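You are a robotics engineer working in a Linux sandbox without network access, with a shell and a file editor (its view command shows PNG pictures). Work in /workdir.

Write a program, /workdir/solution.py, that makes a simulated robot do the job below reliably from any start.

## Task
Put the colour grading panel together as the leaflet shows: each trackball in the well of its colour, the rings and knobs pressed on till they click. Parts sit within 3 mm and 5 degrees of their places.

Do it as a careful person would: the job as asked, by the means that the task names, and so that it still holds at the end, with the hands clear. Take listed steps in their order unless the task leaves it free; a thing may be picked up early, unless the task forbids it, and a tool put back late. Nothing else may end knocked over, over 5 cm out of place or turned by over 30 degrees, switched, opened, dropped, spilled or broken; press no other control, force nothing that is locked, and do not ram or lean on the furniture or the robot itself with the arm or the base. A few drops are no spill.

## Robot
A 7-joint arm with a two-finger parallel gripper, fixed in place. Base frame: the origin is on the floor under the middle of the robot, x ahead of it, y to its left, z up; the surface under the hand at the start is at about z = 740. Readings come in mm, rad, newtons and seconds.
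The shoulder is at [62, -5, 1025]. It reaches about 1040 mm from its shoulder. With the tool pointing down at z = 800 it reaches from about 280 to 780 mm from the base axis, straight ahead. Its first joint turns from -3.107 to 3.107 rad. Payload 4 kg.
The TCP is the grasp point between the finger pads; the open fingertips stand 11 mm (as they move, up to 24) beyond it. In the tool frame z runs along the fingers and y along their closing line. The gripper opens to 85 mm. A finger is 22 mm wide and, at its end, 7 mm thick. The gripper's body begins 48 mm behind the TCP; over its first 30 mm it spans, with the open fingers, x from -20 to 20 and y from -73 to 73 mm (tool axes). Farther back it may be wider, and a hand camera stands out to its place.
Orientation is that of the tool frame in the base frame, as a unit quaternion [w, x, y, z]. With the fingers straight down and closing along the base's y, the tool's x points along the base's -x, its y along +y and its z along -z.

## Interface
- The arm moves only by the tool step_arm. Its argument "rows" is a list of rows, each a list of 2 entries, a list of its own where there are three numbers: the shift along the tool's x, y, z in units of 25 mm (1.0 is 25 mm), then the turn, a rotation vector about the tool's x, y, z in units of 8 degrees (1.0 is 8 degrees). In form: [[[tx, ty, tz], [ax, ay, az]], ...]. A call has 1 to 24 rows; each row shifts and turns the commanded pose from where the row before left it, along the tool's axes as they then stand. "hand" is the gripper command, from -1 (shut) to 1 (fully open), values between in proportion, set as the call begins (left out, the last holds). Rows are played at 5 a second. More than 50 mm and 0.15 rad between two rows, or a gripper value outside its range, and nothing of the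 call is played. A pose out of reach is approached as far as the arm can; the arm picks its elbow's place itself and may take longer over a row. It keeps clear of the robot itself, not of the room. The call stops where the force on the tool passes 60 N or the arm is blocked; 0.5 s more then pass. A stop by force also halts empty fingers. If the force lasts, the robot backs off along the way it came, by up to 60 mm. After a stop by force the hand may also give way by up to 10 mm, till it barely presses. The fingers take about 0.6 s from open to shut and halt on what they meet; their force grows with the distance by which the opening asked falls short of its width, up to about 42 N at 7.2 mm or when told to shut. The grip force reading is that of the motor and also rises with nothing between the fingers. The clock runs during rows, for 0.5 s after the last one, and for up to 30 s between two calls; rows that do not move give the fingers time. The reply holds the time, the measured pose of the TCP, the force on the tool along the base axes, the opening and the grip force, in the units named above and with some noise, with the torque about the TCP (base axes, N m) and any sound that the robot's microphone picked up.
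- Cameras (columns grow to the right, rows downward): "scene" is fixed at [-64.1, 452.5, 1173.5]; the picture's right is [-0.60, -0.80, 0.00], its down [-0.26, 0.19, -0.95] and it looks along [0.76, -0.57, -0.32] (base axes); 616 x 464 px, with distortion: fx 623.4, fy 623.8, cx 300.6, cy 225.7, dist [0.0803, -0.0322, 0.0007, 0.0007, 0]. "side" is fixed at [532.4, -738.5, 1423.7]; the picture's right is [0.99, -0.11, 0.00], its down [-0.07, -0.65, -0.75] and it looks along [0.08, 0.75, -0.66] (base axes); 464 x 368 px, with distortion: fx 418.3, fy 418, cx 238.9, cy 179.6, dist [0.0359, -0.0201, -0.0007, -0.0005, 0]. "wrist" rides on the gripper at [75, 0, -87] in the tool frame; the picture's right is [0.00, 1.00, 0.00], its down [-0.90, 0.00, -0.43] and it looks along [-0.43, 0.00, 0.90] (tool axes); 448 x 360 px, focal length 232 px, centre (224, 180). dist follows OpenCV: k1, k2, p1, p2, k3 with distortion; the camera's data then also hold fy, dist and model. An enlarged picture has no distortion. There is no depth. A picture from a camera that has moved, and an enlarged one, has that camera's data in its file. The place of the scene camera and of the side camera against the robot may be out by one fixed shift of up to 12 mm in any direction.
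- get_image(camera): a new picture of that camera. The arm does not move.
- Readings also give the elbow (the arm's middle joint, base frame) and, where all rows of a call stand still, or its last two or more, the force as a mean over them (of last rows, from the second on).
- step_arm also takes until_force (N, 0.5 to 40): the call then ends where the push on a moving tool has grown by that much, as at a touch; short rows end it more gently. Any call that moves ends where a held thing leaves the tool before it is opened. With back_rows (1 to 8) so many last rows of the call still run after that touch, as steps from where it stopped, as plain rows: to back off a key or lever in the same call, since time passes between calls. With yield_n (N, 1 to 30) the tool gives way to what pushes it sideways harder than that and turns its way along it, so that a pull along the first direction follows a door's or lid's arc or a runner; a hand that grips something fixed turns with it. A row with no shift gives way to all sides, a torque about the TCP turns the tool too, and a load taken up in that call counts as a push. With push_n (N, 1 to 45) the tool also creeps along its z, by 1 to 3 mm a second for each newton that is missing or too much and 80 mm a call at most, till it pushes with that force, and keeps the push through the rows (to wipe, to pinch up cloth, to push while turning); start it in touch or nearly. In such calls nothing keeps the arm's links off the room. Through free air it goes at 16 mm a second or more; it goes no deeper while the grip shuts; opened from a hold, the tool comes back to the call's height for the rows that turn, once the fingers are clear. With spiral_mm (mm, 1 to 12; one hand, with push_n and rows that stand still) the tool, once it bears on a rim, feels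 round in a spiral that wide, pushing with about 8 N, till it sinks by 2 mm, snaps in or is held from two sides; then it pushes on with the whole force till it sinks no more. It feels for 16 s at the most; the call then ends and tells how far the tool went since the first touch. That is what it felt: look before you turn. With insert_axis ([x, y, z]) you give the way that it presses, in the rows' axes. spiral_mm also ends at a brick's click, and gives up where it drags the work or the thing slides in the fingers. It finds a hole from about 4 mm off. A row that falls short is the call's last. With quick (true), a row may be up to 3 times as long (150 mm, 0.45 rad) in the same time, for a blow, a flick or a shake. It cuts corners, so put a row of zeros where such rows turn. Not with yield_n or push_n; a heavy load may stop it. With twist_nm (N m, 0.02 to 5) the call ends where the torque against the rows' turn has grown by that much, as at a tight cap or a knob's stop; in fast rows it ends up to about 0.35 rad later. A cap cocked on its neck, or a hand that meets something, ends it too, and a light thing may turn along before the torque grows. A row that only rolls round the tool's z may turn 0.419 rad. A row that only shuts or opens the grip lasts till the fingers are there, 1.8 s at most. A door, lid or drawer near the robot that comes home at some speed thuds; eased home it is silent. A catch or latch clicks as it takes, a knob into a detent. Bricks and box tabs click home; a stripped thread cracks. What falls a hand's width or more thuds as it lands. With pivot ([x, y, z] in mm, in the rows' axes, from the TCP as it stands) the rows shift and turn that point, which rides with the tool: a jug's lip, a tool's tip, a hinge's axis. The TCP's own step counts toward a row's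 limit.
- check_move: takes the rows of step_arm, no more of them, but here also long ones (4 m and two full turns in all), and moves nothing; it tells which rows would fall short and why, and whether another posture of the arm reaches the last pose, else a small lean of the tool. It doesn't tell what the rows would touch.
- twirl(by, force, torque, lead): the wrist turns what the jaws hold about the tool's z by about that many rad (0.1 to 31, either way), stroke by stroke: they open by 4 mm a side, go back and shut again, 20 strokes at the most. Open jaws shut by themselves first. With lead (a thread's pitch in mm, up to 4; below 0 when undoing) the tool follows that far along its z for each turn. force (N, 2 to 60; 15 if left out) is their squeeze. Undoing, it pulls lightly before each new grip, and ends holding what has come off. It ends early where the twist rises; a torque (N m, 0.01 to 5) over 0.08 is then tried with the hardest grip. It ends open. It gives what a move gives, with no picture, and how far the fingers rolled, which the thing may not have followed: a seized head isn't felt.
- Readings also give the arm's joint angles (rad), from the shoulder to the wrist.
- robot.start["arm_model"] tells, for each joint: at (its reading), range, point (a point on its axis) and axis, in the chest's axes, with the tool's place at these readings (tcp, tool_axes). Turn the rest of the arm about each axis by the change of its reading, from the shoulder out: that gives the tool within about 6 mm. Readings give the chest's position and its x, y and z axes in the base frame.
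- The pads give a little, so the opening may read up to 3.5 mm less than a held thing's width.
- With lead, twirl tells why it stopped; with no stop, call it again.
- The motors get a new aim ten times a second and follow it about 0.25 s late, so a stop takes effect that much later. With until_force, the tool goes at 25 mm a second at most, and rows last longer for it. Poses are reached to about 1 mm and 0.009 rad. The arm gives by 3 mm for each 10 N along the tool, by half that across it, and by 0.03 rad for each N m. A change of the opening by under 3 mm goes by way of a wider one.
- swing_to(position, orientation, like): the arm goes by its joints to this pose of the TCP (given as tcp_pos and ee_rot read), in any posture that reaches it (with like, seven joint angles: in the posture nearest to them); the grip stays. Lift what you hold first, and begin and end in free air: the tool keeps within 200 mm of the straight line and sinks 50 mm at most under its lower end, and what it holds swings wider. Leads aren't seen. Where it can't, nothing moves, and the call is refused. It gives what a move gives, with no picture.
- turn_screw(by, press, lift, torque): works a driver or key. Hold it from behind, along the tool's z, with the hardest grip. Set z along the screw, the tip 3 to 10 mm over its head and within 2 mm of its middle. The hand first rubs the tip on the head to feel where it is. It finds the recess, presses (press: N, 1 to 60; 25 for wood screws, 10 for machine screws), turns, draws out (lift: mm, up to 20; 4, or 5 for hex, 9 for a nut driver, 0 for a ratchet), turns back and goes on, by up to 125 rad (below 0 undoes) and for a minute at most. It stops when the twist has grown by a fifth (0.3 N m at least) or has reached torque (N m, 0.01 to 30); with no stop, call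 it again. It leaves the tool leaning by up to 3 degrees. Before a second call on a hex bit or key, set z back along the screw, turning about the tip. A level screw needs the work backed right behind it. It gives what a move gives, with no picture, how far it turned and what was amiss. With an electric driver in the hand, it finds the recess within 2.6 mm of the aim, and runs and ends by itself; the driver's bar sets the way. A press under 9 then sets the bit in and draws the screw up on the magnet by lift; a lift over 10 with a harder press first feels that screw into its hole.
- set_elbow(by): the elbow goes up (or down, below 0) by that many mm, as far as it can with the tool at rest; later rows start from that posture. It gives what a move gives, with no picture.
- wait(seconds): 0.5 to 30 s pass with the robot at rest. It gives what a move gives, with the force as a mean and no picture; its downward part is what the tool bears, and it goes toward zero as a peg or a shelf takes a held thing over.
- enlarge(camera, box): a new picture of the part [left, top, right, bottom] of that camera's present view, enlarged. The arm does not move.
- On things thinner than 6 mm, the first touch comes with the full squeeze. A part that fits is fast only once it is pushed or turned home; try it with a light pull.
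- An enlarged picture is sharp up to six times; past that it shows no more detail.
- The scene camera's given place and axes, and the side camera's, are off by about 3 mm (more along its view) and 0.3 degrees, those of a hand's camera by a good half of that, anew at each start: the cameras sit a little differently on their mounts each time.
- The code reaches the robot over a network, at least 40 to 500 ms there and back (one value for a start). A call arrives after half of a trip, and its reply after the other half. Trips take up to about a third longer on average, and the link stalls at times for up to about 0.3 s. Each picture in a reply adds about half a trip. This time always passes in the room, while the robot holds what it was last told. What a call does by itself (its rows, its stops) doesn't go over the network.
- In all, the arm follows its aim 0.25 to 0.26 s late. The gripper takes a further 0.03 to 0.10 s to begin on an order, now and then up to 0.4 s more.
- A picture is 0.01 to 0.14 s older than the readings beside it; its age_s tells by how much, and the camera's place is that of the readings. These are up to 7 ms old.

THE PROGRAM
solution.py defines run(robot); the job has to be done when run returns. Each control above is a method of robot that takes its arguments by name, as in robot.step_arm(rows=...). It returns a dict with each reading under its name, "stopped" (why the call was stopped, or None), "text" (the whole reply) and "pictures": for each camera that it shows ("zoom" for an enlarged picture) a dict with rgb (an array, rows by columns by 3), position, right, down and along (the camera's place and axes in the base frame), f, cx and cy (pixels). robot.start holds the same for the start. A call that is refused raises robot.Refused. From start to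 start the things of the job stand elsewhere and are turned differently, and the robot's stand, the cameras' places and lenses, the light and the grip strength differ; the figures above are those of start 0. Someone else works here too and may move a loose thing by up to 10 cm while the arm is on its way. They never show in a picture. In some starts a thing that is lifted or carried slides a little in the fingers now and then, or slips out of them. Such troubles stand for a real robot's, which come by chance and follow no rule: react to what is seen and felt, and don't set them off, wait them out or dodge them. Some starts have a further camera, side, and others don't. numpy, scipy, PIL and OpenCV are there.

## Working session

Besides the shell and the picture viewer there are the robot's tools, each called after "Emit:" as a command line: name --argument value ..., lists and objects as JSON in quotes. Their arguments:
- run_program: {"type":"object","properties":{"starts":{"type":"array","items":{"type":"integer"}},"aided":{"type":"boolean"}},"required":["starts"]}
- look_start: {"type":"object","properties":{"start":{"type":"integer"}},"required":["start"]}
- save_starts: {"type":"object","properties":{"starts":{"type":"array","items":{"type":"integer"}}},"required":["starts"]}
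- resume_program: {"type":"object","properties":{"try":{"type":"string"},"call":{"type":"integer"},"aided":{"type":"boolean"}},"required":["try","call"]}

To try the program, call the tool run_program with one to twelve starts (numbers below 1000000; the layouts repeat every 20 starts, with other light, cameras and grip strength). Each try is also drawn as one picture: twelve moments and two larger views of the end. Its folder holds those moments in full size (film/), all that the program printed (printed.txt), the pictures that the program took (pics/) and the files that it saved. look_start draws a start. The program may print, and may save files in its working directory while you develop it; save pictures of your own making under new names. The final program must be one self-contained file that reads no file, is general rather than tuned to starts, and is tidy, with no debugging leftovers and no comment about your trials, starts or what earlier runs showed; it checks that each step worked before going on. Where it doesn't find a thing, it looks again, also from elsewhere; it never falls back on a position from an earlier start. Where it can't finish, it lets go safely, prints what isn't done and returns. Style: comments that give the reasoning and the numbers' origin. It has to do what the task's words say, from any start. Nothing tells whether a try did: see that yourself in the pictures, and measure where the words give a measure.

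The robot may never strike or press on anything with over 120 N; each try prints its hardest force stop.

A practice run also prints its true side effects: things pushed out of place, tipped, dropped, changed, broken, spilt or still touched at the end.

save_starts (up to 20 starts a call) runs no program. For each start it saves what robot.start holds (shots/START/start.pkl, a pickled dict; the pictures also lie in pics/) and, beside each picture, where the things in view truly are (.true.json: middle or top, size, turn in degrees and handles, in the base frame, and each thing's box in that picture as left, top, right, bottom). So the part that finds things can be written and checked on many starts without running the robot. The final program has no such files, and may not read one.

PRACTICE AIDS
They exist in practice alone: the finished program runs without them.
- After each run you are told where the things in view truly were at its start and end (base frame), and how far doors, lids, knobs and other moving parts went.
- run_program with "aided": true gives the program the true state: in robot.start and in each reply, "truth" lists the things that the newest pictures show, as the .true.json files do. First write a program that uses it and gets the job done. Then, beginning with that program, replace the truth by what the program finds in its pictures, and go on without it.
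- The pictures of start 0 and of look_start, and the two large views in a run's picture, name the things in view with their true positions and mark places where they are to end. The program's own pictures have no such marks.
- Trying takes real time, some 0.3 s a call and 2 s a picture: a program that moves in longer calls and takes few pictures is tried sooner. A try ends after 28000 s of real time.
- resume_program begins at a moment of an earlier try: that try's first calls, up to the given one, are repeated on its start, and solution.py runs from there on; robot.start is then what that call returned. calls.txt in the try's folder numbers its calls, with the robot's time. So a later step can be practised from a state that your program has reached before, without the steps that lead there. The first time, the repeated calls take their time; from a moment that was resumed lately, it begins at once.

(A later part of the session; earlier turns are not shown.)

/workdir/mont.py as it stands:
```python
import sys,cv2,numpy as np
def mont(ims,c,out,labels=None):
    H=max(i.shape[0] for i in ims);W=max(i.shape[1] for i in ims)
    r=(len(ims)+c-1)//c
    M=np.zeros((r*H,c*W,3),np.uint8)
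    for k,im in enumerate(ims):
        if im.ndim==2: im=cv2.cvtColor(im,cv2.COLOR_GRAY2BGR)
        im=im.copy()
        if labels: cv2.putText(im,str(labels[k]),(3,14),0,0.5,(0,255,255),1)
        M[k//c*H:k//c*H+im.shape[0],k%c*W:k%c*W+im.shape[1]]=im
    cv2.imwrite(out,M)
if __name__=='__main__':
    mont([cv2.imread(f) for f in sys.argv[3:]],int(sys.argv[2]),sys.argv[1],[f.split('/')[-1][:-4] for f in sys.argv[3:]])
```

View /workdir/v/a.png

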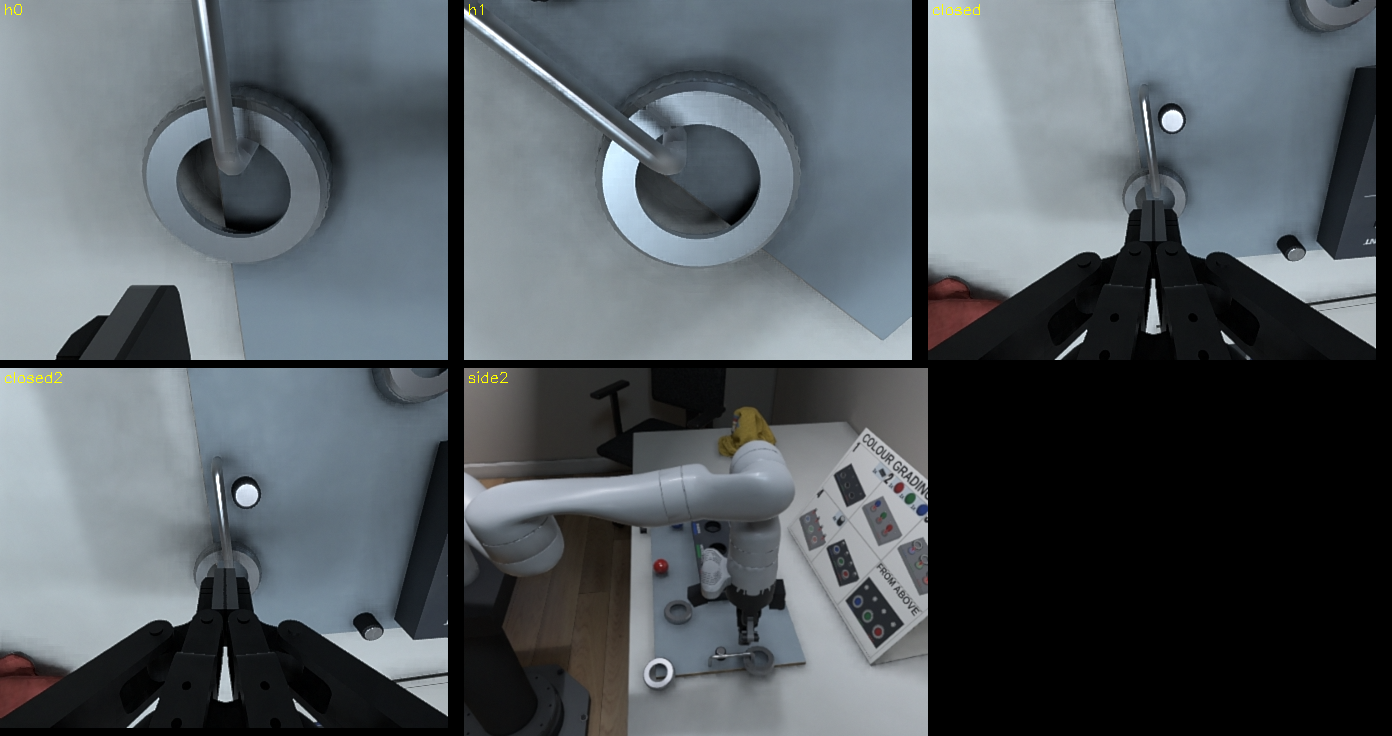

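```bash
cd /workdir; cat > base.py <<'E'
import numpy as np, cv2, pickle, builtins
from scipy.spatial.transform import Rotation as Rot
_log=open('log.txt','w')
def print(*a): builtins.print(*a,file=_log,flush=True)
def Rz(a): return Rot.from_euler('z',a,degrees=True).as_matrix()
def Ry(a): return Rot.from_euler('y',a,degrees=True).as_matrix()
def Rx(a): return Rot.from_euler('x',a,degrees=True).as_matrix()
def ori(yaw=0,lean=0): return Rz(yaw)@Ry(-lean)@np.diag([1.,-1,-1])
def q2R(q): return Rot.from_quat([q[1],q[2],q[3],q[0]]).as_matrix()
def R2q(R): q=Rot.from_matrix(R).as_quat(); return [float(q[3]),float(q[0]),float(q[1]),float(q[2])]
Z=[[0,0,0],[0,0,0]]
def A(*x): return np.array(x,float)
class Arm:
    def __init__(s,robot):
        s.r=robot; s.take(robot.start); s.cp=s.p.copy(); s.cR=s.R.copy()
    def take(s,o):
        s.o=o; s.p=np.array(o['tcp_pos'],float); s.R=q2R(o['ee_rot']); return o
    def swing(s,p,R):
        az=float(np.arctan2(p[1],p[0]-60))
        s.take(s.r.swing_to(position=[float(x) for x in p],orientation=R2q(R),like=[az,0.5,0,1.4,0,1.2,0])); s.cp=A(*p); s.cR=R
    def rows(s,p,R,step=40,ang=0.13):
        p0=s.cp; R0=s.cR
        rv=Rot.from_matrix(R0.T@R).as_rotvec(); d=np.array(p,float)-p0
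        n=int(max(1,np.ceil(np.linalg.norm(d)/step),np.ceil(np.linalg.norm(rv)/ang)))
        out=[]
        for k in range(n):
            Rk=R0@Rot.from_rotvec(rv*k/n).as_matrix()
            out.append([list(Rk.T@d/n/25),list(np.degrees(rv/n)/8)])
        return out
    def go(s,p,R=None,step=40,still=0,**kw):
        R=s.cR if R is None else R
        rows=s.rows(p,R,step)+[Z]*still
        while rows:
            o=s.take(s.r.step_arm(rows=rows[:24],**kw)); rows=rows[24:]
            if o['stopped'] or 'out of reach' in o['text']: break
        if o['stopped'] or 'out of reach' in o['text'] or 'push_n' in kw:
            s.cp=s.p.copy(); s.cR=R if 'out of reach' not in o['text'] else s.R
        else: s.cp=A(*p); s.cR=R
        return o
    def hand(s,w,n=3):
        return s.take(s.r.step_arm(rows=[Z]*n,hand=float(np.clip(w/42.5-1,-1,1))))
    def show(s,tag=''):
        o=s.o; std={'stopped','text','time_s','tcp_pos','ee_rot','force','moment','gripper_width','grip_force','joint angles','elbow',"joints allow a turn about the tool's z of",'chest position','chest axes','truth','pictures','arm_model'}
        print(tag,o['time_s'],o['tcp_pos'],'err',np.round(s.p-s.cp,1),np.round(np.degrees(Rot.from_matrix(s.R@s.cR.T).as_rotvec()),1),'F',o['force'],'M',o['moment'],'w',o['gripper_width'],o['grip_force'],(o['stopped'] or '')[:70],{k:v for k,v in o.items() if k not in std} or '')
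    def zoom(s,box,cam='wrist',name=None):
        o=s.r.enlarge(camera=cam,box=[int(b) for b in box]); p=o['pictures']['zoom']; s.truth=o.get('truth')
        if name: pickle.dump(p,open(name+'.pkl','wb')); cv2.imwrite(name+'.png',p['rgb'][:,:,::-1])
        return p
    def pic(s,cam='wrist',name=None):
        o=s.r.get_image(camera=cam); p=o['pictures'][cam]; s.truth=o.get('truth')
        if name: pickle.dump(p,open(name+'.pkl','wb')); cv2.imwrite(name+'.png',p['rgb'][:,:,::-1])
        return p
    def cam(s):
        R=s.R; return dict(position=s.p+R@A(75,0,-87),right=R[:,1],down=R@A(-.9026,0,-.4307),along=R@A(-.4307,0,.9026),f=231.8,cx=224,cy=180)
    def near(s,P):
        T=[t for t in s.truth if 'size' in t and t['size'][0]<100]
        t=min(T,key=lambda t:np.linalg.norm(A(*t['centre'])-P)); return t['name'],t['centre'],t['tilt'],t['foot_top_z']
def proj(c,P):
    d=np.asarray(P,float)-c['position']; z=d@c['along']
    return np.stack([c['cx']+c['f']*(d@c['right'])/z,c['cy']+c.get('fy',c['f'])*(d@c['down'])/z],-1)
def zoomat(a,P,r,name=None):
    u=proj(a.cam(),P); u=np.clip(u,[r*448/360,r],[448-r*448/360,360-r])
    return a.zoom([u[0]-r*448/360,u[1]-r,u[0]+r*448/360,u[1]+r],name=name)
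E
cat > e4.py <<'E'
def run(robot):
    a=Arm(robot)
    a.swing(a.p,ori(0)); a.show('swing'); print(a.o['joint angles'])
    a.go([640,-308,850],ori(0),hand=-1); a.show(); print(a.o['joint angles'])
    a.go([660,-308,815]); a.show()
    a.go([660,-308,785],step=2,until_force=4); a.show('handle'); zoomat(a,a.p,100,'handle')
    a.go([660,-308,850]); a.hand(85)
    W=A(660,-20,779)
    a.go([640,-20,860]); a.pic(name='panel')
    # ball
    B=A(521,-52,769)
    a.go(B+[0,0,70],hand=0.3); a.go(B+[0,0,9]); a.show('at ball'); a.hand(0); a.show('grip')
    a.go(B+[0,0,60]); a.show('lift'); zoomat(a,a.p+[0,0,-10],70,'ballheld'); print(a.near(a.p))
    w=W+[0,-80,0]
    a.go(w+[0,0,50]); a.go(w+[0,0,30]); a.show()
    a.go(w+[0,0,5],step=2,until_force=4); a.show('ball down'); zoomat(a,a.p+[0,0,-10],70,'ballin'); print(a.near(a.p))
    a.hand(50); a.go(w+[0,0,70]); zoomat(a,w,60,'ballin2'); print(a.near(w))
    # ring
    B=A(551,-179,758)
    a.go(B+[0,0,80],hand=0.8); a.go(B+[0,0,14]); a.show('at ring'); a.hand(0); a.show('grip')
    a.go(B+[0,0,80]); a.show('lift'); zoomat(a,a.p+[0,0,-14],90,'ringheld'); print(a.near(a.p))
    a.go(w+[0,0,60]); a.go(w+[0,0,35]); a.show()
    a.go(w+[0,0,15],step=1,until_force=4); a.show('ring down'); zoomat(a,a.p+[0,0,-14],90,'ringon'); print(a.near(a.p-[0,0,14]))
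    for i in range(10):
        a.go(a.cp-[0,0,1.5],still=2); a.show('push')
        if a.o['force'][2]>40: break
    zoomat(a,a.p+[0,0,-14],90,'ringon2'); print(a.near(a.p-[0,0,14]))
    a.hand(75); a.go(w+[0,0,70]); zoomat(a,w,70,'ringon3'); print(a.near(w+[0,0,9]))
    # knob
    B=A(517,164,760); s=A(735,13,779)
    a.go(B+[0,0,90],hand=0); a.go(B+[0,0,20]); a.show('at knob'); a.hand(0); a.show('grip')
    a.go(B+[0,0,90]); a.show('lift'); zoomat(a,a.p+[0,0,-20],40,'knobheld'); print(a.near(a.p))
    a.go(s+[0,0,70]); a.go(s+[0,0,46]); a.show(); zoomat(a,a.p+[0,0,-28],40,'knobover')
    a.go(s+[0,0,25],step=1,until_force=4); a.show('knob down'); zoomat(a,a.p+[0,0,-20],40,'knobon'); print(a.near(a.p-[0,0,20]))
    for i in range(14):
        a.go(a.cp-[0,0,1.5],still=2); a.show('push')
        if a.o['force'][2]>35: break
    zoomat(a,a.p+[0,0,-20],40,'knobon2'); print(a.near(a.p-[0,0,20]))
    a.hand(40); a.go(s+[0,0,70]); zoomat(a,s,40,'knobon3'); print(a.near(s+[0,0,9]))
E
cat base.py e4.py > solution.py
```

```text
(no output)
```

Emit:
run_program --starts '[0]' --aided true

```text
start 0: the program ran to its end; ended at 113 s after 72 calls; force stops 0; side effects: none; picture: runs/006_start0/film.png
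truly, at the start (base frame, mm): blue trackball middle [568.0, 109.0, 769.0], turned 110.0 degrees; green trackball middle [698.0, 237.0, 769.0], turned -142.0 degrees; red trackball middle [521.0, -52.0, 769.0], turned -128.0 degrees; trackball ring middle [551.0, -179.0, 758.0], turned -67.0 degrees; trackball ring middle [691.0, -311.0, 758.0], turned 149.0 degrees; trackball ring middle [507.0, -316.0, 754.0], turned -115.0 degrees; panel knob middle [765.0, -183.0, 760.0], turned -8.0 degrees; panel knob middle [623.0, -290.0, 760.0], turned -120.0 degrees; panel knob middle [481.0, 112.0, 750.0], turned 90.0 degrees; panel knob middle [517.0, 164.0, 760.0], turned -140.0 degrees; panel parts board middle [640.0, -20.0, 761.0], turned -90.0 degrees; grading panel middle [685.0, -20.0, 771.0], turned -90.0 degrees
truly, at the end (base frame, mm): blue trackball middle [568.0, 109.0, 769.0], turned 110.0 degrees; green trackball middle [698.0, 237.0, 769.0], turned -142.0 degrees; red trackball middle [655.0, -104.0, 784.0], turned -118.0 degrees; trackball ring middle [644.0, -208.0, 758.0], turned -69.0 degrees; trackball ring middle [691.0, -311.0, 758.0], turned 149.0 degrees; trackball ring middle [507.0, -316.0, 754.0], turned -115.0 degrees; panel knob middle [765.0, -183.0, 760.0], turned -8.0 degrees; panel knob middle [623.0, -290.0, 760.0], turned -120.0 degrees; panel knob middle [481.0, 112.0, 750.0], turned 90.0 degrees; panel knob middle [753.0, 8.0, 789.0], turned -99.0 degrees; grading panel middle [685.0, -20.0, 771.0], turned -90.0 degrees; panel parts board middle [640.0, -20.0, 761.0], turned -90.0 degrees; grading panel leaflet middle [971.0, -116.0, 873.0], turned -84.0 degrees
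```

```bash
cd /workdir; d=$(ls -d runs/* | tail -1); cat $d/log.txt; python3 mont.py v/a.png 4 $d/{handle,panel,ballheld,ballin2,ringheld,ringon,ringon3,knobheld,knobover,knobon,knobon2,knobon3}.png
```

```text
swing 9.1 [484.0, 246.8, 1001.0] err [-0.3  0.3  0.1] [ 0.2  0.2 -0.1] F [-0.1, -0.4, 0.0] M [-0.03, -0.01, -0.03] w 85.4 0.0  
[0.764, 0.478, 0.387, 1.403, -0.185, 1.299, -0.368]
 13.7 [642.2, -309.7, 848.2] err [ 2.2 -1.7 -1.8] [0.  0.2 0.1] F [-0.8, -0.2, -0.8] M [0.03, -0.01, -0.01] w 0.0 33.6  
[-0.358, 1.03, 0.377, 0.843, -0.33, 1.318, 0.646]
 15.7 [660.4, -310.6, 813.6] err [ 0.4 -2.6 -1.4] [0.  0.2 0.1] F [-0.8, 0.3, 0.3] M [-0.01, 0.0, -0.01] w 0.0 33.0  
handle 18.5 [659.8, -308.7, 803.5] err [0. 0. 0.] [0.  0.3 0.1] F [0.7, -1.2, 0.7] M [0.01, 0.0, -0.02] w 0.0 33.6 stopped in row 9: the force on the tool changed by as much as was aske {'stopped in row 9': "the force on the tool changed by as much as was asked; the commanded pose now lies on the row's line, as far along as the tool got"}
at ball 28.2 [521.9, -51.8, 777.5] err [ 0.9  0.2 -0.5] [0.  0.2 0. ] F [0.3, -0.2, 0.6] M [-0.02, -0.03, -0.01] w 56.0 0.0  
grip 30.0 [521.8, -51.9, 777.9] err [ 0.8  0.1 -0.1] [0.  0.1 0. ] F [-0.8, -0.5, 0.5] M [0.02, -0.02, 0.0] w 35.5 41.4  {'mean force': [0.26, 0.04, -0.02]}
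lift 31.3 [520.4, -53.7, 828.6] err [-0.6 -1.7 -0.4] [0.  0.1 0. ] F [0.8, 1.5, -0.4] M [0.02, 0.01, -0.01] w 35.5 41.7  
('red trackball', [520.0, -53.0, 820.0], 1, [801.0, 838.0])
 34.5 [660.2, -99.4, 806.9] err [ 0.2  0.6 -2.1] [-0.1  0.   0. ] F [-1.2, 0.3, 1.2] M [-0.05, -0.04, 0.03] w 35.5 42.1  
ball down 36.1 [660.3, -99.4, 806.9] err [0. 0. 0.] [-0.1  0.1  0. ] F [-0.3, 0.6, 0.4] M [0.01, 0.02, 0.06] w 35.5 41.5 stopped in row 3: the force on the tool changed by as much as was aske {'stopped in row 3': "the force on the tool changed by as much as was asked; the commanded pose now lies on the row's line, as far along as the tool got"}
('red trackball', [660.0, -99.0, 798.0], 1, [780.0, 816.0])
('red trackball', [655.0, -105.0, 784.0], 24, [757.0, 811.0])
at ring 43.0 [551.8, -181.6, 771.6] err [ 0.8 -2.6 -0.4] [-0.1  0.2  0. ] F [0.1, 0.8, -0.1] M [0.03, -0.04, -0.02] w 77.2 0.0  
grip 45.3 [552.7, -180.5, 774.7] err [ 1.7 -1.5  2.7] [ 0.  -0.2  0.1] F [-1.2, 0.9, 6.0] M [0.09, 0.05, 0.02] w 0.0 32.5  {'mean force': [-0.27, 1.76, 4.52]}
lift 46.6 [552.8, -182.4, 799.4] err [0. 0. 0.] [-0.2 -0.5  0. ] F [-1.2, 0.0, 1.8] M [0.04, 0.01, 0.01] w 0.0 32.2 stopped in row 2: the held thing left the tool; the commanded pose is  {'stopped in row 2': 'the held thing left the tool; the commanded pose is now the measured one'}
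('trackball ring', [644.0, -208.0, 758.0], 0, [751.0, 764.0])
 49.9 [659.6, -100.0, 825.5] err [-0.4  0.  11.5] [ 0.  -0.6  0.1] F [-4.9, 2.6, 22.2] M [-0.04, 0.23, -0.01] w 0.0 32.5  
ring down 51.6 [658.8, -100.3, 825.8] err [0. 0. 0.] [ 0.  -0.3  0.1] F [-0.6, 0.8, 3.7] M [0.04, 0.03, -0.04] w 0.0 32.7 stopped in row 4: the force on the tool changed by as much as was aske {'stopped in row 4': "the force on the tool changed by as much as was asked; the commanded pose now lies on the row's line, as far along as the tool got"}
('red trackball', [655.0, -105.0, 784.0], 24, [757.0, 811.0])
push 53.7 [658.0, -100.4, 825.8] err [-0.8 -0.1  1.5] [-0.1 -0.6  0.1] F [0.2, 0.1, 4.2] M [0.01, 0.0, 0.06] w 0.0 32.4  {'mean force': [0.26, 0.42, 4.33]}
push 55.1 [658.9, -100.0, 825.7] err [0.1 0.3 2.9] [-0.3 -0.2  0.1] F [-0.1, 0.3, 6.2] M [-0.05, 0.05, -0.01] w 0.0 32.1  {'mean force': [-0.26, 0.57, 6.42]}
push 56.6 [659.5, -99.7, 825.7] err [0.7 0.6 4.4] [-0.3 -0.3  0.1] F [-0.4, -0.2, 8.1] M [-0.02, 0.02, 0.01] w 0.0 32.7  {'mean force': [-0.27, 0.08, 8.08]}
push 58.1 [659.3, -100.0, 825.6] err [0.5 0.3 5.8] [-0.2 -0.3  0.1] F [-0.6, 1.3, 11.9] M [-0.03, 0.1, -0.01] w 0.0 32.3  {'mean force': [-1.03, 1.63, 12.35]}
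push 59.5 [659.4, -99.9, 825.6] err [0.6 0.4 7.3] [-0.3 -0.3  0.1] F [-1.8, 2.1, 13.1] M [0.01, 0.11, 0.01] w 0.0 32.0  {'mean force': [-2.12, 1.27, 12.79]}
push 61.1 [659.5, -99.7, 825.6] err [0.7 0.6 8.8] [-0.2 -0.5  0.1] F [-0.1, 1.2, 15.7] M [-0.01, 0.11, 0.01] w 0.0 32.1  {'mean force': [-1.21, 0.74, 15.3]}
push 62.5 [659.6, -99.6, 825.5] err [ 0.8  0.7 10.2] [-0.2 -0.5  0.1] F [-3.2, 0.5, 17.4] M [-0.05, 0.12, 0.0] w 0.0 32.6  {'mean force': [-2.23, 1.03, 17.72]}
push 64.0 [659.7, -99.5, 825.5] err [ 0.9  0.8 11.7] [-0.3 -0.5  0.1] F [-2.8, 0.6, 18.6] M [-0.05, 0.15, 0.03] w 0.0 32.5  {'mean force': [-2.79, 1.0, 19.57]}
push 65.5 [659.7, -99.4, 825.4] err [ 0.9  0.9 13.1] [-0.3 -0.5  0.1] F [-4.3, 1.1, 22.5] M [-0.05, 0.2, -0.06] w 0.0 32.2  {'mean force': [-4.08, 1.34, 22.51]}
push 67.1 [659.7, -99.3, 825.4] err [ 0.9  1.  14.6] [-0.3 -0.6  0.1] F [-2.4, 0.0, 21.7] M [-0.11, 0.14, -0.02] w 0.0 32.3  {'mean force': [-2.62, 0.66, 22.12]}
('red trackball', [656.0, -105.0, 784.0], 22, [758.0, 810.0])
('red trackball', [655.0, -104.0, 784.0], 24, [757.0, 811.0])
at knob 76.1 [517.4, 165.6, 779.1] err [ 0.4  1.6 -0.9] [-0.1 -0.1  0. ] F [0.1, 0.6, 0.2] M [-0.02, 0.04, 0.04] w 42.7 0.0  
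grip 77.9 [517.0, 165.5, 779.2] err [ 0.   1.5 -0.8] [-0.1 -0.1  0.1] F [-0.2, 0.2, 0.4] M [-0.02, 0.0, -0.01] w 20.1 42.2  {'mean force': [-0.15, 0.05, -0.3]}
lift 79.4 [517.0, 166.2, 848.1] err [ 0.   2.2 -1.9] [-0.1 -0.2  0.1] F [0.6, -0.2, 0.9] M [-0.01, -0.03, 0.02] w 20.1 41.9  
('panel knob', [517.0, 166.0, 828.0], 0, [820.0, 837.0])
 83.2 [735.7, 13.2, 821.9] err [ 0.7  0.2 -3.1] [-0.1 -0.1  0. ] F [0.3, -0.4, -0.4] M [-0.03, 0.02, 0.01] w 20.1 41.8  
knob down 86.4 [733.2, 14.4, 819.6] err [0. 0. 0.] [-0.1 -0.1  0.1] F [0.1, -0.4, 1.1] M [-0.01, 0.0, -0.03] w 20.1 41.9 stopped in row 8: the force on the tool changed by as much as was aske {'stopped in row 8': "the force on the tool changed by as much as was asked; the commanded pose now lies on the row's line, as far along as the tool got"}
('panel knob', [734.0, 14.0, 800.0], 0, [791.0, 809.0])
push 88.5 [733.4, 14.0, 819.5] err [ 0.2 -0.4  1.4] [-0.1 -0.1  0.1] F [0.3, -0.2, 3.0] M [-0.03, -0.02, 0.03] w 20.1 41.7  {'mean force': [-0.28, -0.31, 1.97]}
push 90.0 [733.4, 14.0, 819.5] err [ 0.2 -0.4  2.9] [-0.1 -0.2  0.1] F [0.5, 0.7, 4.9] M [0.02, 0.0, 0.0] w 20.1 41.8  {'mean force': [-0.02, 0.17, 4.97]}
push 91.4 [733.7, 14.0, 819.4] err [ 0.5 -0.4  4.3] [-0.1 -0.2  0.1] F [-1.2, -0.6, 5.8] M [0.05, 0.07, -0.03] w 20.1 41.7  {'mean force': [-1.38, -0.16, 5.96]}
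push 93.0 [734.4, 14.2, 819.3] err [ 1.2 -0.2  5.7] [-0.1 -0.2  0.1] F [-2.6, -0.3, 9.0] M [0.01, 0.12, -0.04] w 20.1 42.2  {'mean force': [-1.66, -0.31, 8.79]}
push 94.5 [734.6, 14.3, 819.4] err [ 1.4 -0.1  7.3] [-0.1 -0.3  0.1] F [0.5, -0.5, 8.6] M [-0.01, 0.11, 0.0] w 20.1 42.0  {'mean force': [-0.5, 0.03, 9.33]}
push 96.0 [734.9, 14.3, 819.3] err [ 1.7 -0.1  8.7] [-0.1 -0.3  0.1] F [-0.5, -0.5, 11.0] M [0.02, 0.12, 0.02] w 20.1 42.0  {'mean force': [-0.92, -0.19, 10.83]}
push 97.4 [735.6, 14.2, 818.8] err [ 2.4 -0.2  9.7] [-0.1 -0.5  0.1] F [-0.7, 0.1, 13.6] M [0.01, 0.09, -0.02] w 20.1 41.8  {'mean force': [-0.99, -0.46, 12.66]}
push 98.9 [736.2, 14.2, 818.3] err [ 3.  -0.2 10.7] [-0.1 -0.6  0.1] F [0.4, -1.0, 13.2] M [-0.01, 0.1, 0.03] w 20.1 42.4  {'mean force': [-0.04, -0.62, 13.5]}
push 100.3 [737.0, 14.4, 817.9] err [ 3.8  0.  11.8] [-0.1 -0.7  0.1] F [1.1, -0.2, 13.2] M [-0.01, 0.1, -0.01] w 20.1 41.5  {'mean force': [0.5, -0.3, 14.44]}
push 101.9 [737.7, 14.3, 817.0] err [ 4.5 -0.1 12.4] [-0.1 -0.8  0.1] F [1.2, -0.6, 15.1] M [-0.05, 0.14, 0.05] w 20.1 41.9  {'mean force': [1.25, -0.79, 15.26]}
push 103.4 [738.9, 14.1, 816.1] err [ 5.7 -0.3 13. ] [-0.1 -0.9  0.1] F [2.5, -0.8, 15.9] M [0.01, 0.11, 0.0] w 20.1 41.9  {'mean force': [2.12, -0.8, 15.95]}
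push 105.0 [739.2, 13.9, 815.8] err [ 6.  -0.5 14.2] [-0.1 -1.   0.1] F [3.5, 0.0, 15.6] M [0.01, 0.07, -0.02] w 20.1 41.9  {'mean force': [3.52, -0.58, 15.91]}
push 106.4 [739.4, 13.5, 815.4] err [ 6.2 -0.9 15.3] [-0.2 -1.1  0.1] F [4.5, -0.4, 17.1] M [0.01, 0.07, 0.02] w 20.1 41.5  {'mean force': [4.85, -1.11, 16.64]}
push 107.9 [739.6, 13.7, 814.7] err [ 6.4 -0.7 16.1] [-0.2 -1.3  0.1] F [5.4, -1.8, 17.9] M [0.0, 0.04, 0.02] w 20.1 42.3  {'mean force': [5.28, -1.29, 17.61]}
('panel knob', [740.0, 14.0, 796.0], 18, [784.0, 809.0])
('panel knob', [753.0, 8.0, 789.0], 89, [775.0, 803.0])
```

View /workdir/v/a.png

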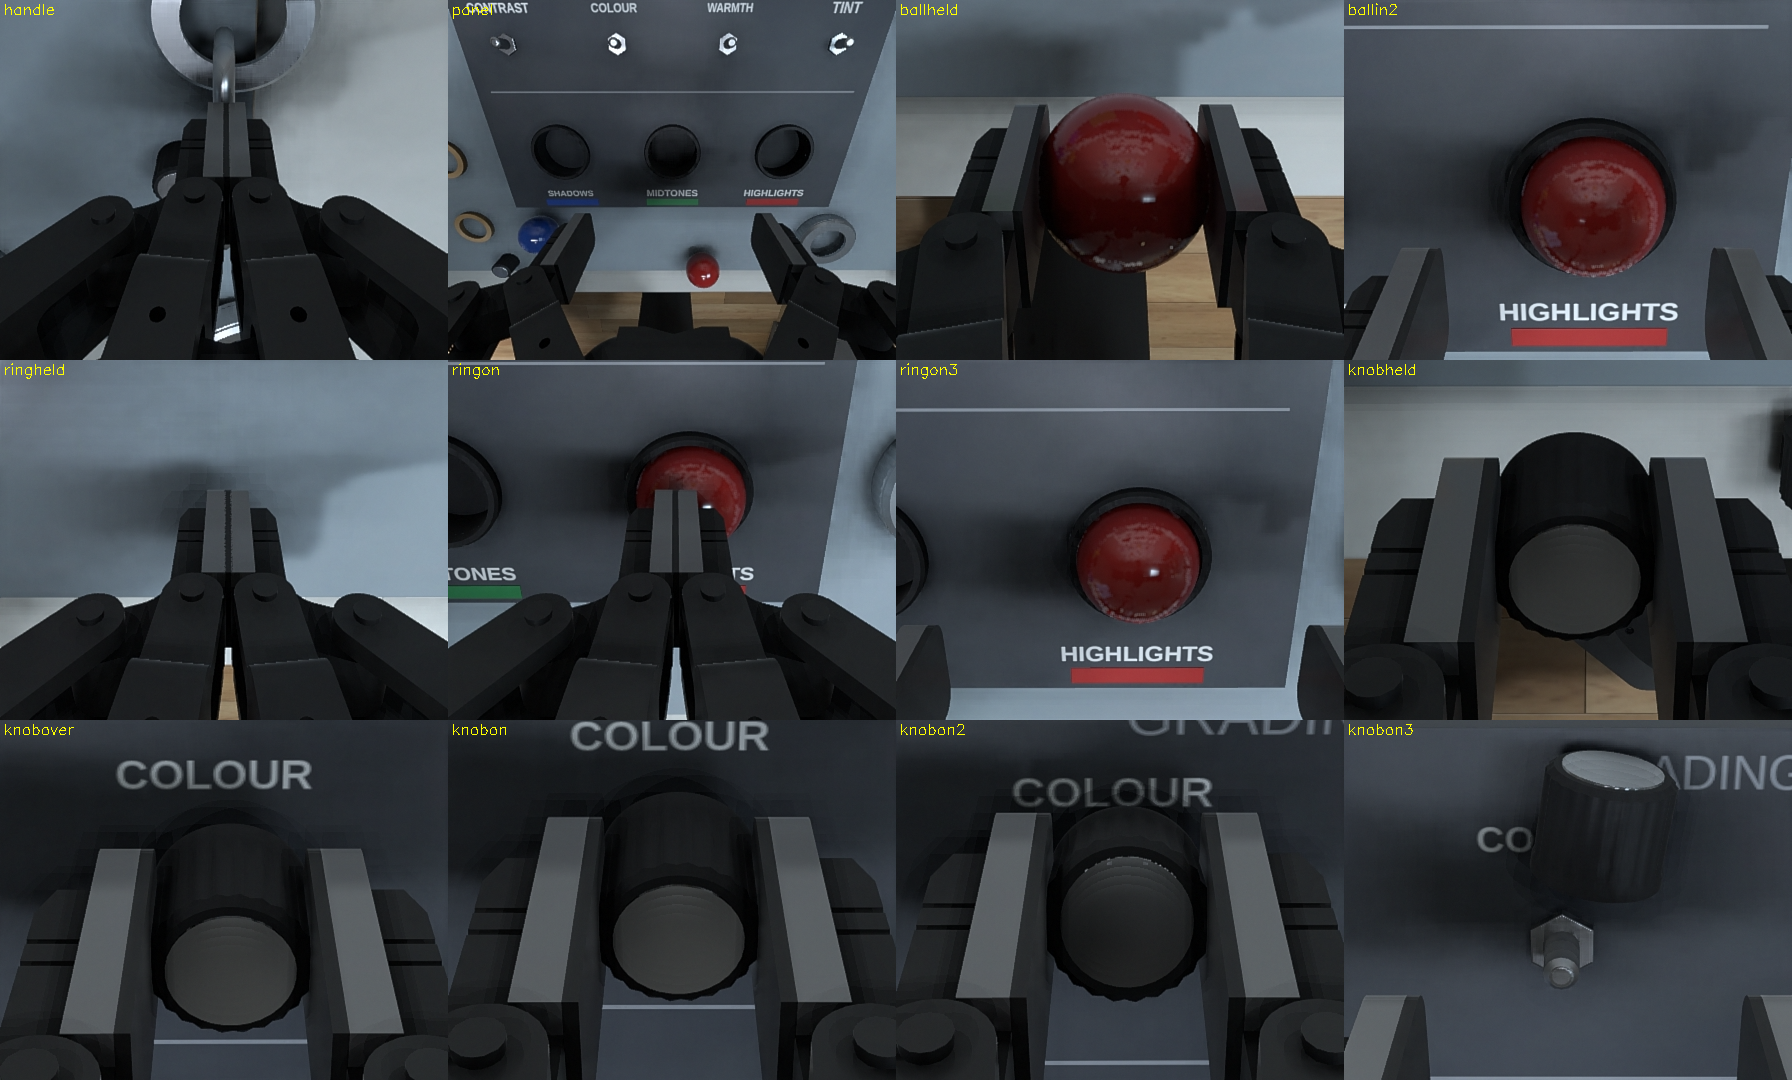

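```bash
cd /workdir; cat > e5.py <<'E'
def run(robot):
    a=Arm(robot)
    a.swing(a.p,ori(0))
    # panel pictures from straight above
    for i,(x,y) in enumerate([(650,65),(650,-20),(650,-105),(735,75),(735,-20),(735,-115)]):
        R=ori(0,25.5); c=A(x,y,779+170); a.go(c-R@A(75,0,-87),R,still=1); a.zoom([224-100,180-80,224+100,180+80],name=f'top{i}')
    a.go([700,-20,830],ori(0,-15)); zoomat(a,[738,13,785],30,'shaftlow'); zoomat(a,[738,-53,785],30,'shaftlow2')
    a.go([640,-20,825],ori(0,-15)); zoomat(a,[655,-20,779],50,'welllow')
    a.go([640,-100,860],ori(0,0))
    # threaded ring
    B=A(691,-311,758)
    for k,yaw in enumerate([-90,-30,30]):
        a.go(B+[0,0,80],ori(yaw,0),still=1); a.show(); zoomat(a,B+[-10,0,5],60,f'thr{k}')
    a.go(B+[0,0,80],ori(0,0),hand=0.75); a.go(B+[0,0,50],still=1); a.go(B+[0,0,14],step=5,until_force=6); a.show('at ring'); a.hand(0); a.show('grip')
    zoomat(a,B,80,'thr3'); print(a.near(B))
    a.go(a.cp+[0,0,3]); a.show('lift')
    a.go(a.cp+[40,-25,0],step=3,until_force=10); a.show('pull'); zoomat(a,a.p-[0,0,14],80,'thr4'); print(a.near(a.p))
    a.go(a.cp+[0,0,40],step=3,until_force=10); a.show('up'); zoomat(a,a.p-[0,0,14],80,'thr5'); print(a.near(a.p))
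E
cat base.py e5.py > solution.py
```

```text
(no output)
```

Emit:
run_program --starts '[0]' --aided true

```text
start 0: the program ran to its end; ended at 57 s after 35 calls; force stops 0; side effects: panel ring is still touched; picture: runs/007_start0/film.png
truly, at the start (base frame, mm): blue trackball middle [568.0, 109.0, 769.0], turned 110.0 degrees; green trackball middle [698.0, 237.0, 769.0], turned -142.0 degrees; red trackball middle [521.0, -52.0, 769.0], turned -128.0 degrees; trackball ring middle [551.0, -179.0, 758.0], turned -67.0 degrees; trackball ring middle [691.0, -311.0, 758.0], turned 149.0 degrees; trackball ring middle [507.0, -316.0, 754.0], turned -115.0 degrees; panel knob middle [765.0, -183.0, 760.0], turned -8.0 degrees; panel knob middle [623.0, -290.0, 760.0], turned -120.0 degrees; panel knob middle [481.0, 112.0, 750.0], turned 90.0 degrees; panel knob middle [517.0, 164.0, 760.0], turned -140.0 degrees; panel parts board middle [640.0, -20.0, 761.0], turned -90.0 degrees; grading panel middle [685.0, -20.0, 771.0], turned -90.0 degrees
truly, at the end (base frame, mm): blue trackball middle [568.0, 109.0, 769.0], turned 110.0 degrees; green trackball middle [698.0, 237.0, 769.0], turned -142.0 degrees; red trackball middle [521.0, -52.0, 769.0], turned -128.0 degrees; trackball ring middle [551.0, -179.0, 758.0], turned -67.0 degrees; trackball ring middle [692.0, -312.0, 771.0], turned 146.0 degrees; trackball ring middle [507.0, -316.0, 754.0], turned -115.0 degrees; panel knob middle [765.0, -183.0, 760.0], turned -8.0 degrees; panel knob middle [623.0, -290.0, 760.0], turned -120.0 degrees; panel knob middle [481.0, 112.0, 750.0], turned 90.0 degrees; panel knob middle [517.0, 164.0, 760.0], turned -140.0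 degrees; grading panel middle [685.0, -20.0, 771.0], turned -90.0 degrees; panel parts board middle [640.0, -20.0, 761.0], turned -90.0 degrees; red t-shirt middle [844.0, -589.0, 774.0]; grading panel leaflet middle [971.0, -116.0, 873.0], turned -84.0 degrees
```

```bash
cd /workdir; sed -i "s/if k not in std}/if k not in std and not k.startswith('stopped')}/" base.py; d=$(ls -d runs/* | tail -1); cat $d/log.txt | cut -c1-230; python3 mont.py v/a.png 3 $d/{shaftlow,shaftlow2,welllow,thr0,thr1,thr2,thr3,thr4,thr5}.png
```

```text
 34.7 [688.7, -310.2, 837.6] err [-2.3  0.8 -0.4] [-0.2 -0.   0.2] F [0.4, -0.3, -1.6] M [0.0, -0.06, 0.0] w 85.4 0.2  
 38.1 [689.7, -311.1, 838.1] err [-1.3 -0.1  0.1] [-0.3 -0.1  0.2] F [-0.5, 0.3, 0.0] M [-0.02, -0.02, 0.0] w 85.4 0.1  
 41.6 [690.6, -310.0, 837.9] err [-0.4  1.  -0.1] [ 0.  -0.1  0.1] F [0.3, -0.4, -0.7] M [-0.01, 0.0, -0.02] w 85.4 0.1  
at ring 48.0 [690.4, -310.8, 771.0] err [-0.6  0.2 -1. ] [ 0.1 -0.2 -0.1] F [-0.4, 0.2, -0.2] M [-0.01, 0.02, 0.01] w 74.1 0.0  
grip 49.8 [690.5, -310.5, 771.2] err [-0.5  0.5 -0.8] [ 0.1 -0.2 -0.1] F [0.2, -0.8, -1.0] M [0.01, 0.04, -0.01] w 57.5 41.6  {'mean force': [-0.08, -0.06, 0.33]}
('trackball ring', [691.0, -311.0, 758.0], 0, [751.0, 765.0])
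lift 51.4 [690.2, -310.6, 773.4] err [-0.8  0.4 -1.6] [ 0.1 -0.2 -0.1] F [0.6, 0.4, -0.1] M [0.02, 0.0, 0.01] w 57.5 41.7  
pull 53.2 [693.1, -312.1, 773.9] err [0. 0. 0.] [ 0.2  0.1 -0.2] F [-0.6, -0.3, -0.3] M [-0.01, 0.03, 0.02] w 57.5 41.7 stopped in row 4: the force on the tool changed by as much as was aske {'stopped in row 4': "the force on the 
('trackball ring', [693.0, -312.0, 760.0], 1, [753.0, 767.0])
up 56.3 [692.6, -312.3, 786.0] err [0. 0. 0.] [ 0.1 -0.1  0.2] F [-3.3, 1.6, -3.5] M [0.02, -0.01, -0.01] w 57.5 41.1 stopped in row 9: the force on the tool changed by as much as was aske {'stopped in row 9': "the force on the to
('trackball ring', [692.0, -312.0, 771.0], 18, [753.0, 790.0])
```

View /workdir/v/a.png

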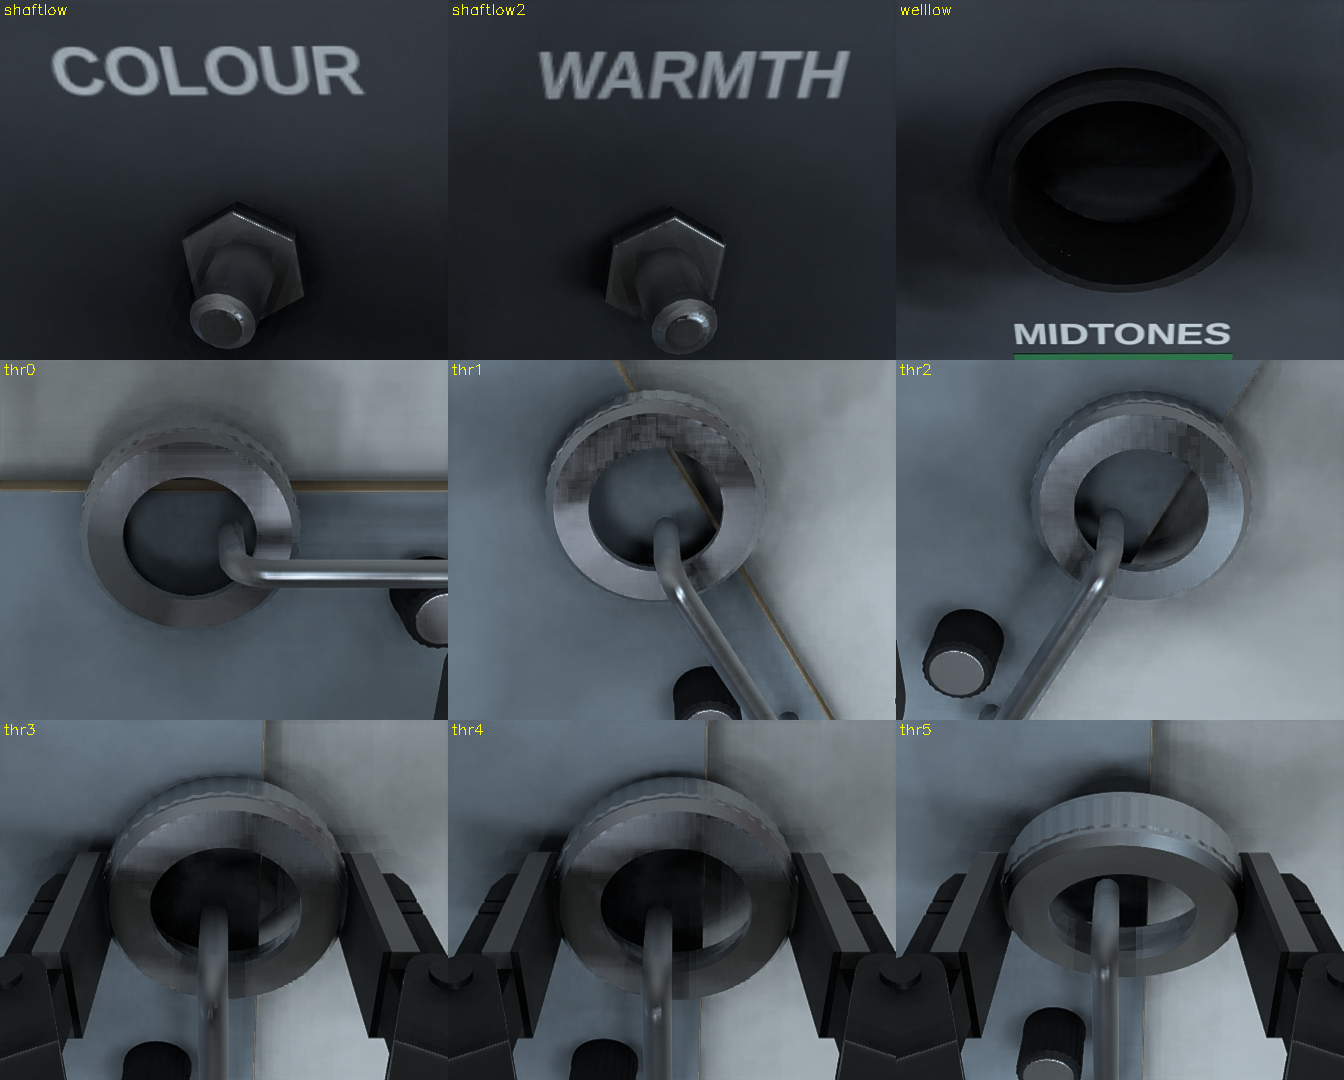

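```bash
cd /workdir; cat > vis.py <<'E'
import numpy as np,cv2,pickle
def proj(c,P):
    d=np.asarray(P,float)-c['position']; z=d@c['along']
    x=(d@c['right'])/z; y=(d@c['down'])/z
    if 'dist' in c:
        k1,k2,p1,p2,k3=c['dist']; r2=x*x+y*y; g=1+k1*r2+k2*r2*r2
        x,y=x*g+2*p1*x*y+p2*(r2+2*x*x),y*g+p1*(r2+2*y*y)+2*p2*x*y
    return np.stack([c['cx']+c['f']*x,c['cy']+c.get('fy',c['f'])*y],-1)
def rect(c,x0,x1,y0,y1,z,s):
    X,Y=np.meshgrid(np.arange(x1,x0,-s),np.arange(y1,y0,-s),indexing='ij')
    u=proj(c,np.stack([X,Y,np.full_like(X,z)],-1)).astype(np.float32)-0.5
    return cv2.remap(c['rgb'],u[...,0],u[...,1],cv2.INTER_LINEAR)
E
python3 -c "
from vis import *
acc=np.zeros((900,1500,3),np.uint8)
for i in range(6):
    c=pickle.load(open(f'runs/007_start0/top{i}.pkl','rb'))
    r=rect(c,595.,775.,-170.,130.,779.,0.2)
    X,Y=np.meshgrid(np.arange(775,595,-.2),np.arange(130,-170,-.2),indexing='ij')
    d=np.hypot(X-c['position'][0],Y-c['position'][1])
    if i==0: best=np.full(d.shape,1e9)
    m=(d<best)&(r.sum(2)>0); acc[m]=r[m]; best[m]=d[m]
acc=(255*(acc/255.)**0.6).astype(np.uint8)
for x in range(-80,81,10): cv2.line(acc,(0,(90-x)*5),(20,(90-x)*5),(255,255,0),1); cv2.putText(acc,str(x),(22,(90-x)*5+4),0,0.4,(255,255,0))
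for y in range(-140,141,10): cv2.line(acc,((150-y)*5,0),((150-y)*5,15),(255,255,0),1); cv2.putText(acc,str(y),((150-y)*5-12,28),0,0.4,(255,255,0))
cv2.imwrite('v/a.png',acc[:,:,::-1])
"
```

```text
(no output)
```

View /workdir/v/a.png

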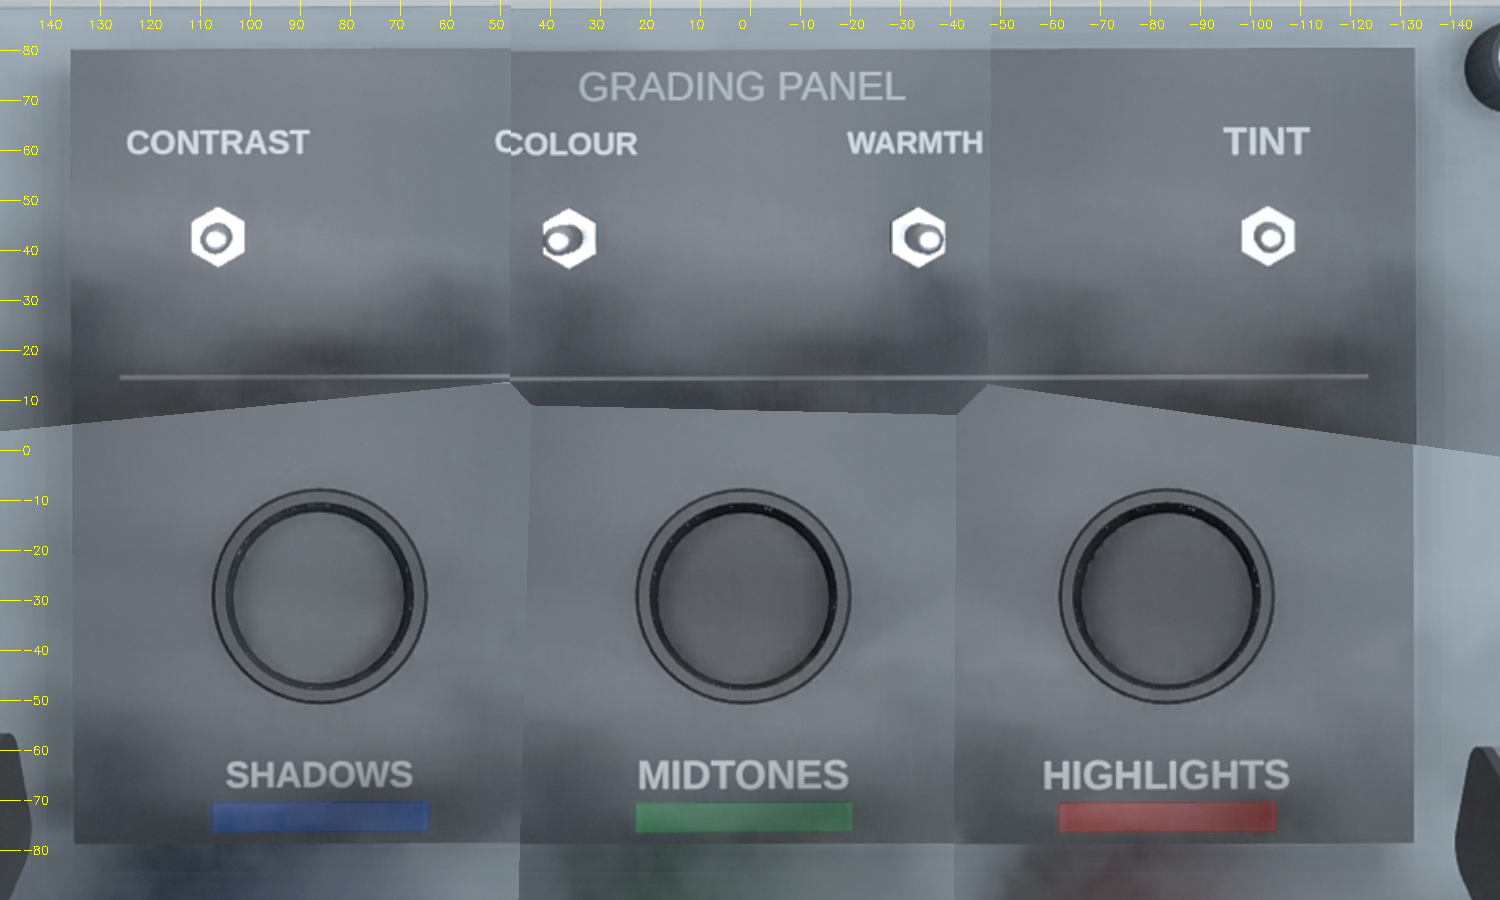

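```bash
cd /workdir; cat >> base.py <<'E'
def fine(a,P,n=4,tol=0.4):
    for i in range(n):
        e=A(*P)-a.p
        if np.linalg.norm(e[:2])<tol: break
        e[2]=0
        a.go(a.cp+e*0.8,still=1); a.show('   fine')
def truepos(a,P):
    a.pic(); return A(*a.near(A(*P))[1])
E
cat > e6.py <<'E'
def run(robot):
    a=Arm(robot)
    a.swing(a.p,ori(0))
    C=A(685,-20,779)
    w=C+[-30,-85,0]
    B=A(475,129,758)
    a.go(B+[0,0,70],hand=0.3); B=truepos(a,B); a.go(B+[0,0,70]); a.go(B+[0,0,12]); a.hand(0); a.show('grip')
    a.go(B+[0,0,80]); a.go(w+[0,0,60]); a.go(w+[0,0,36],still=1); a.show(); fine(a,w)
    a.go(a.cp-[0,0,22],step=2,until_force=4); a.show('ball down'); zoomat(a,a.p+[0,0,-10],70,'ballin'); print(a.near(a.p))
    a.hand(50); a.go(w+[0,0,70]); zoomat(a,w,60,'ballin2'); print(a.near(w))
    # ring
    B=A(537,-92,758)
    a.go(B+[0,0,80],hand=0.8); B=truepos(a,B); a.go(B+[0,0,80]); a.go(B+[0,0,15],still=1); fine(a,B); a.hand(0); a.show('grip')
    a.go(B+[0,0,80]); a.show('lift'); zoomat(a,a.p+[0,0,-14],90,'ringheld'); print(a.near(a.p))
    a.go(w+[0,0,60]); a.go(w+[0,0,32],still=1); a.show(); fine(a,w)
    a.go(a.cp-[0,0,20],step=1,until_force=4); a.show('ring down'); zoomat(a,a.p+[0,0,-14],90,'ringon'); print(a.near(a.p-[0,0,14]))
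    for i in range(14):
        a.go(a.cp-[0,0,2.5],still=2); a.show('push')
        if a.o['force'][2]>40 or 'click' in a.o['text']: break
    print(a.o['text'])
    zoomat(a,a.p+[0,0,-14],90,'ringon2'); print(a.near(a.p-[0,0,14]))
    a.go(a.p); a.hand(75); a.go(w+[0,0,70]); zoomat(a,w,70,'ringon3'); print(a.near(w+[0,0,9]))
    # knob
    B=A(554,-298,760); s=C+[42,35,0]
    a.go(B+[0,0,90],hand=0); B=truepos(a,B); a.go(B+[0,0,90]); a.go(B+[0,0,20],still=1); fine(a,B); a.hand(0); a.show('grip')
    a.go(B+[0,0,90]); a.show('lift'); zoomat(a,a.p+[0,0,-20],40,'knobheld'); print(a.near(a.p))
    a.go(s+[0,0,70]); a.go(s+[0,0,45],still=1); a.show(); fine(a,s); zoomat(a,a.p+[0,0,-28],40,'knobover')
    a.go(a.cp-[0,0,16],step=1,until_force=4); a.show('knob down'); zoomat(a,a.p+[0,0,-20],40,'knobon'); print(a.near(a.p-[0,0,20]))
    for i in range(12):
        a.go(a.cp-[0,0,2.5],still=2); a.show('push')
        if a.o['force'][2]>35 or 'click' in a.o['text']: break
    zoomat(a,a.p+[0,0,-20],40,'knobon2'); print(a.near(a.p-[0,0,20]))
    a.go(a.p); a.hand(40); a.go(s+[0,0,70]); zoomat(a,s,40,'knobon3'); print(a.near(s+[0,0,9]))
E
sed -i "s/'M',o\['moment'\],//; s/if k not in std and/if k not in std and k!='mean force' and/" base.py; cat base.py e6.py > solution.py
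```

```text
(no output)
```

Emit:
run_program --starts '[4]' --aided true

```text
start 4: the program ran to its end; ended at 110 s after 82 calls; force stops 0; side effects: none; picture: runs/008_start4/film.png
truly, at the start (base frame, mm): blue trackball middle [777.0, 161.0, 769.0], turned -161.0 degrees; green trackball middle [569.0, 154.0, 769.0], turned -44.0 degrees; red trackball middle [475.0, 129.0, 758.0], turned -34.0 degrees; trackball ring middle [519.0, -206.0, 758.0], turned 133.0 degrees; trackball ring middle [647.0, -281.0, 758.0], turned -154.0 degrees; trackball ring middle [537.0, -92.0, 758.0], turned 156.0 degrees; panel knob middle [547.0, 213.0, 760.0], turned 42.0 degrees; panel knob middle [486.0, 37.0, 750.0], turned 94.0 degrees; panel knob middle [554.0, -298.0, 760.0], turned 170.0 degrees; panel knob middle [481.0, -295.0, 749.0], turned -23.0 degrees; panel parts board middle [640.0, -20.0, 761.0], turned -90.0 degrees; grading panel middle [685.0, -20.0, 771.0], turned -90.0 degrees
truly, at the end (base frame, mm): blue trackball middle [777.0, 161.0, 769.0], turned -161.0 degrees; green trackball middle [569.0, 154.0, 769.0], turned -44.0 degrees; red trackball middle [655.0, -105.0, 784.0], turned -34.0 degrees; trackball ring middle [519.0, -206.0, 758.0], turned 133.0 degrees; trackball ring middle [647.0, -281.0, 758.0], turned -154.0 degrees; trackball ring middle [655.0, -105.0, 786.0], turned 156.0 degrees; panel knob middle [547.0, 213.0, 760.0], turned 42.0 degrees; panel knob middle [486.0, 37.0, 750.0], turned 94.0 degrees; panel knob middle [727.0, 15.0, 791.0], turned 173.0 degrees; panel knob middle [481.0, -295.0, 749.0], turned -23.0 degrees; grading panel middle [685.0, -20.0, 771.0], turned -90.0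 degrees; panel parts board middle [640.0, -20.0, 761.0], turned -90.0 degrees; grading panel leaflet middle [957.0, -35.0, 873.0], turned -82.0 degrees
```

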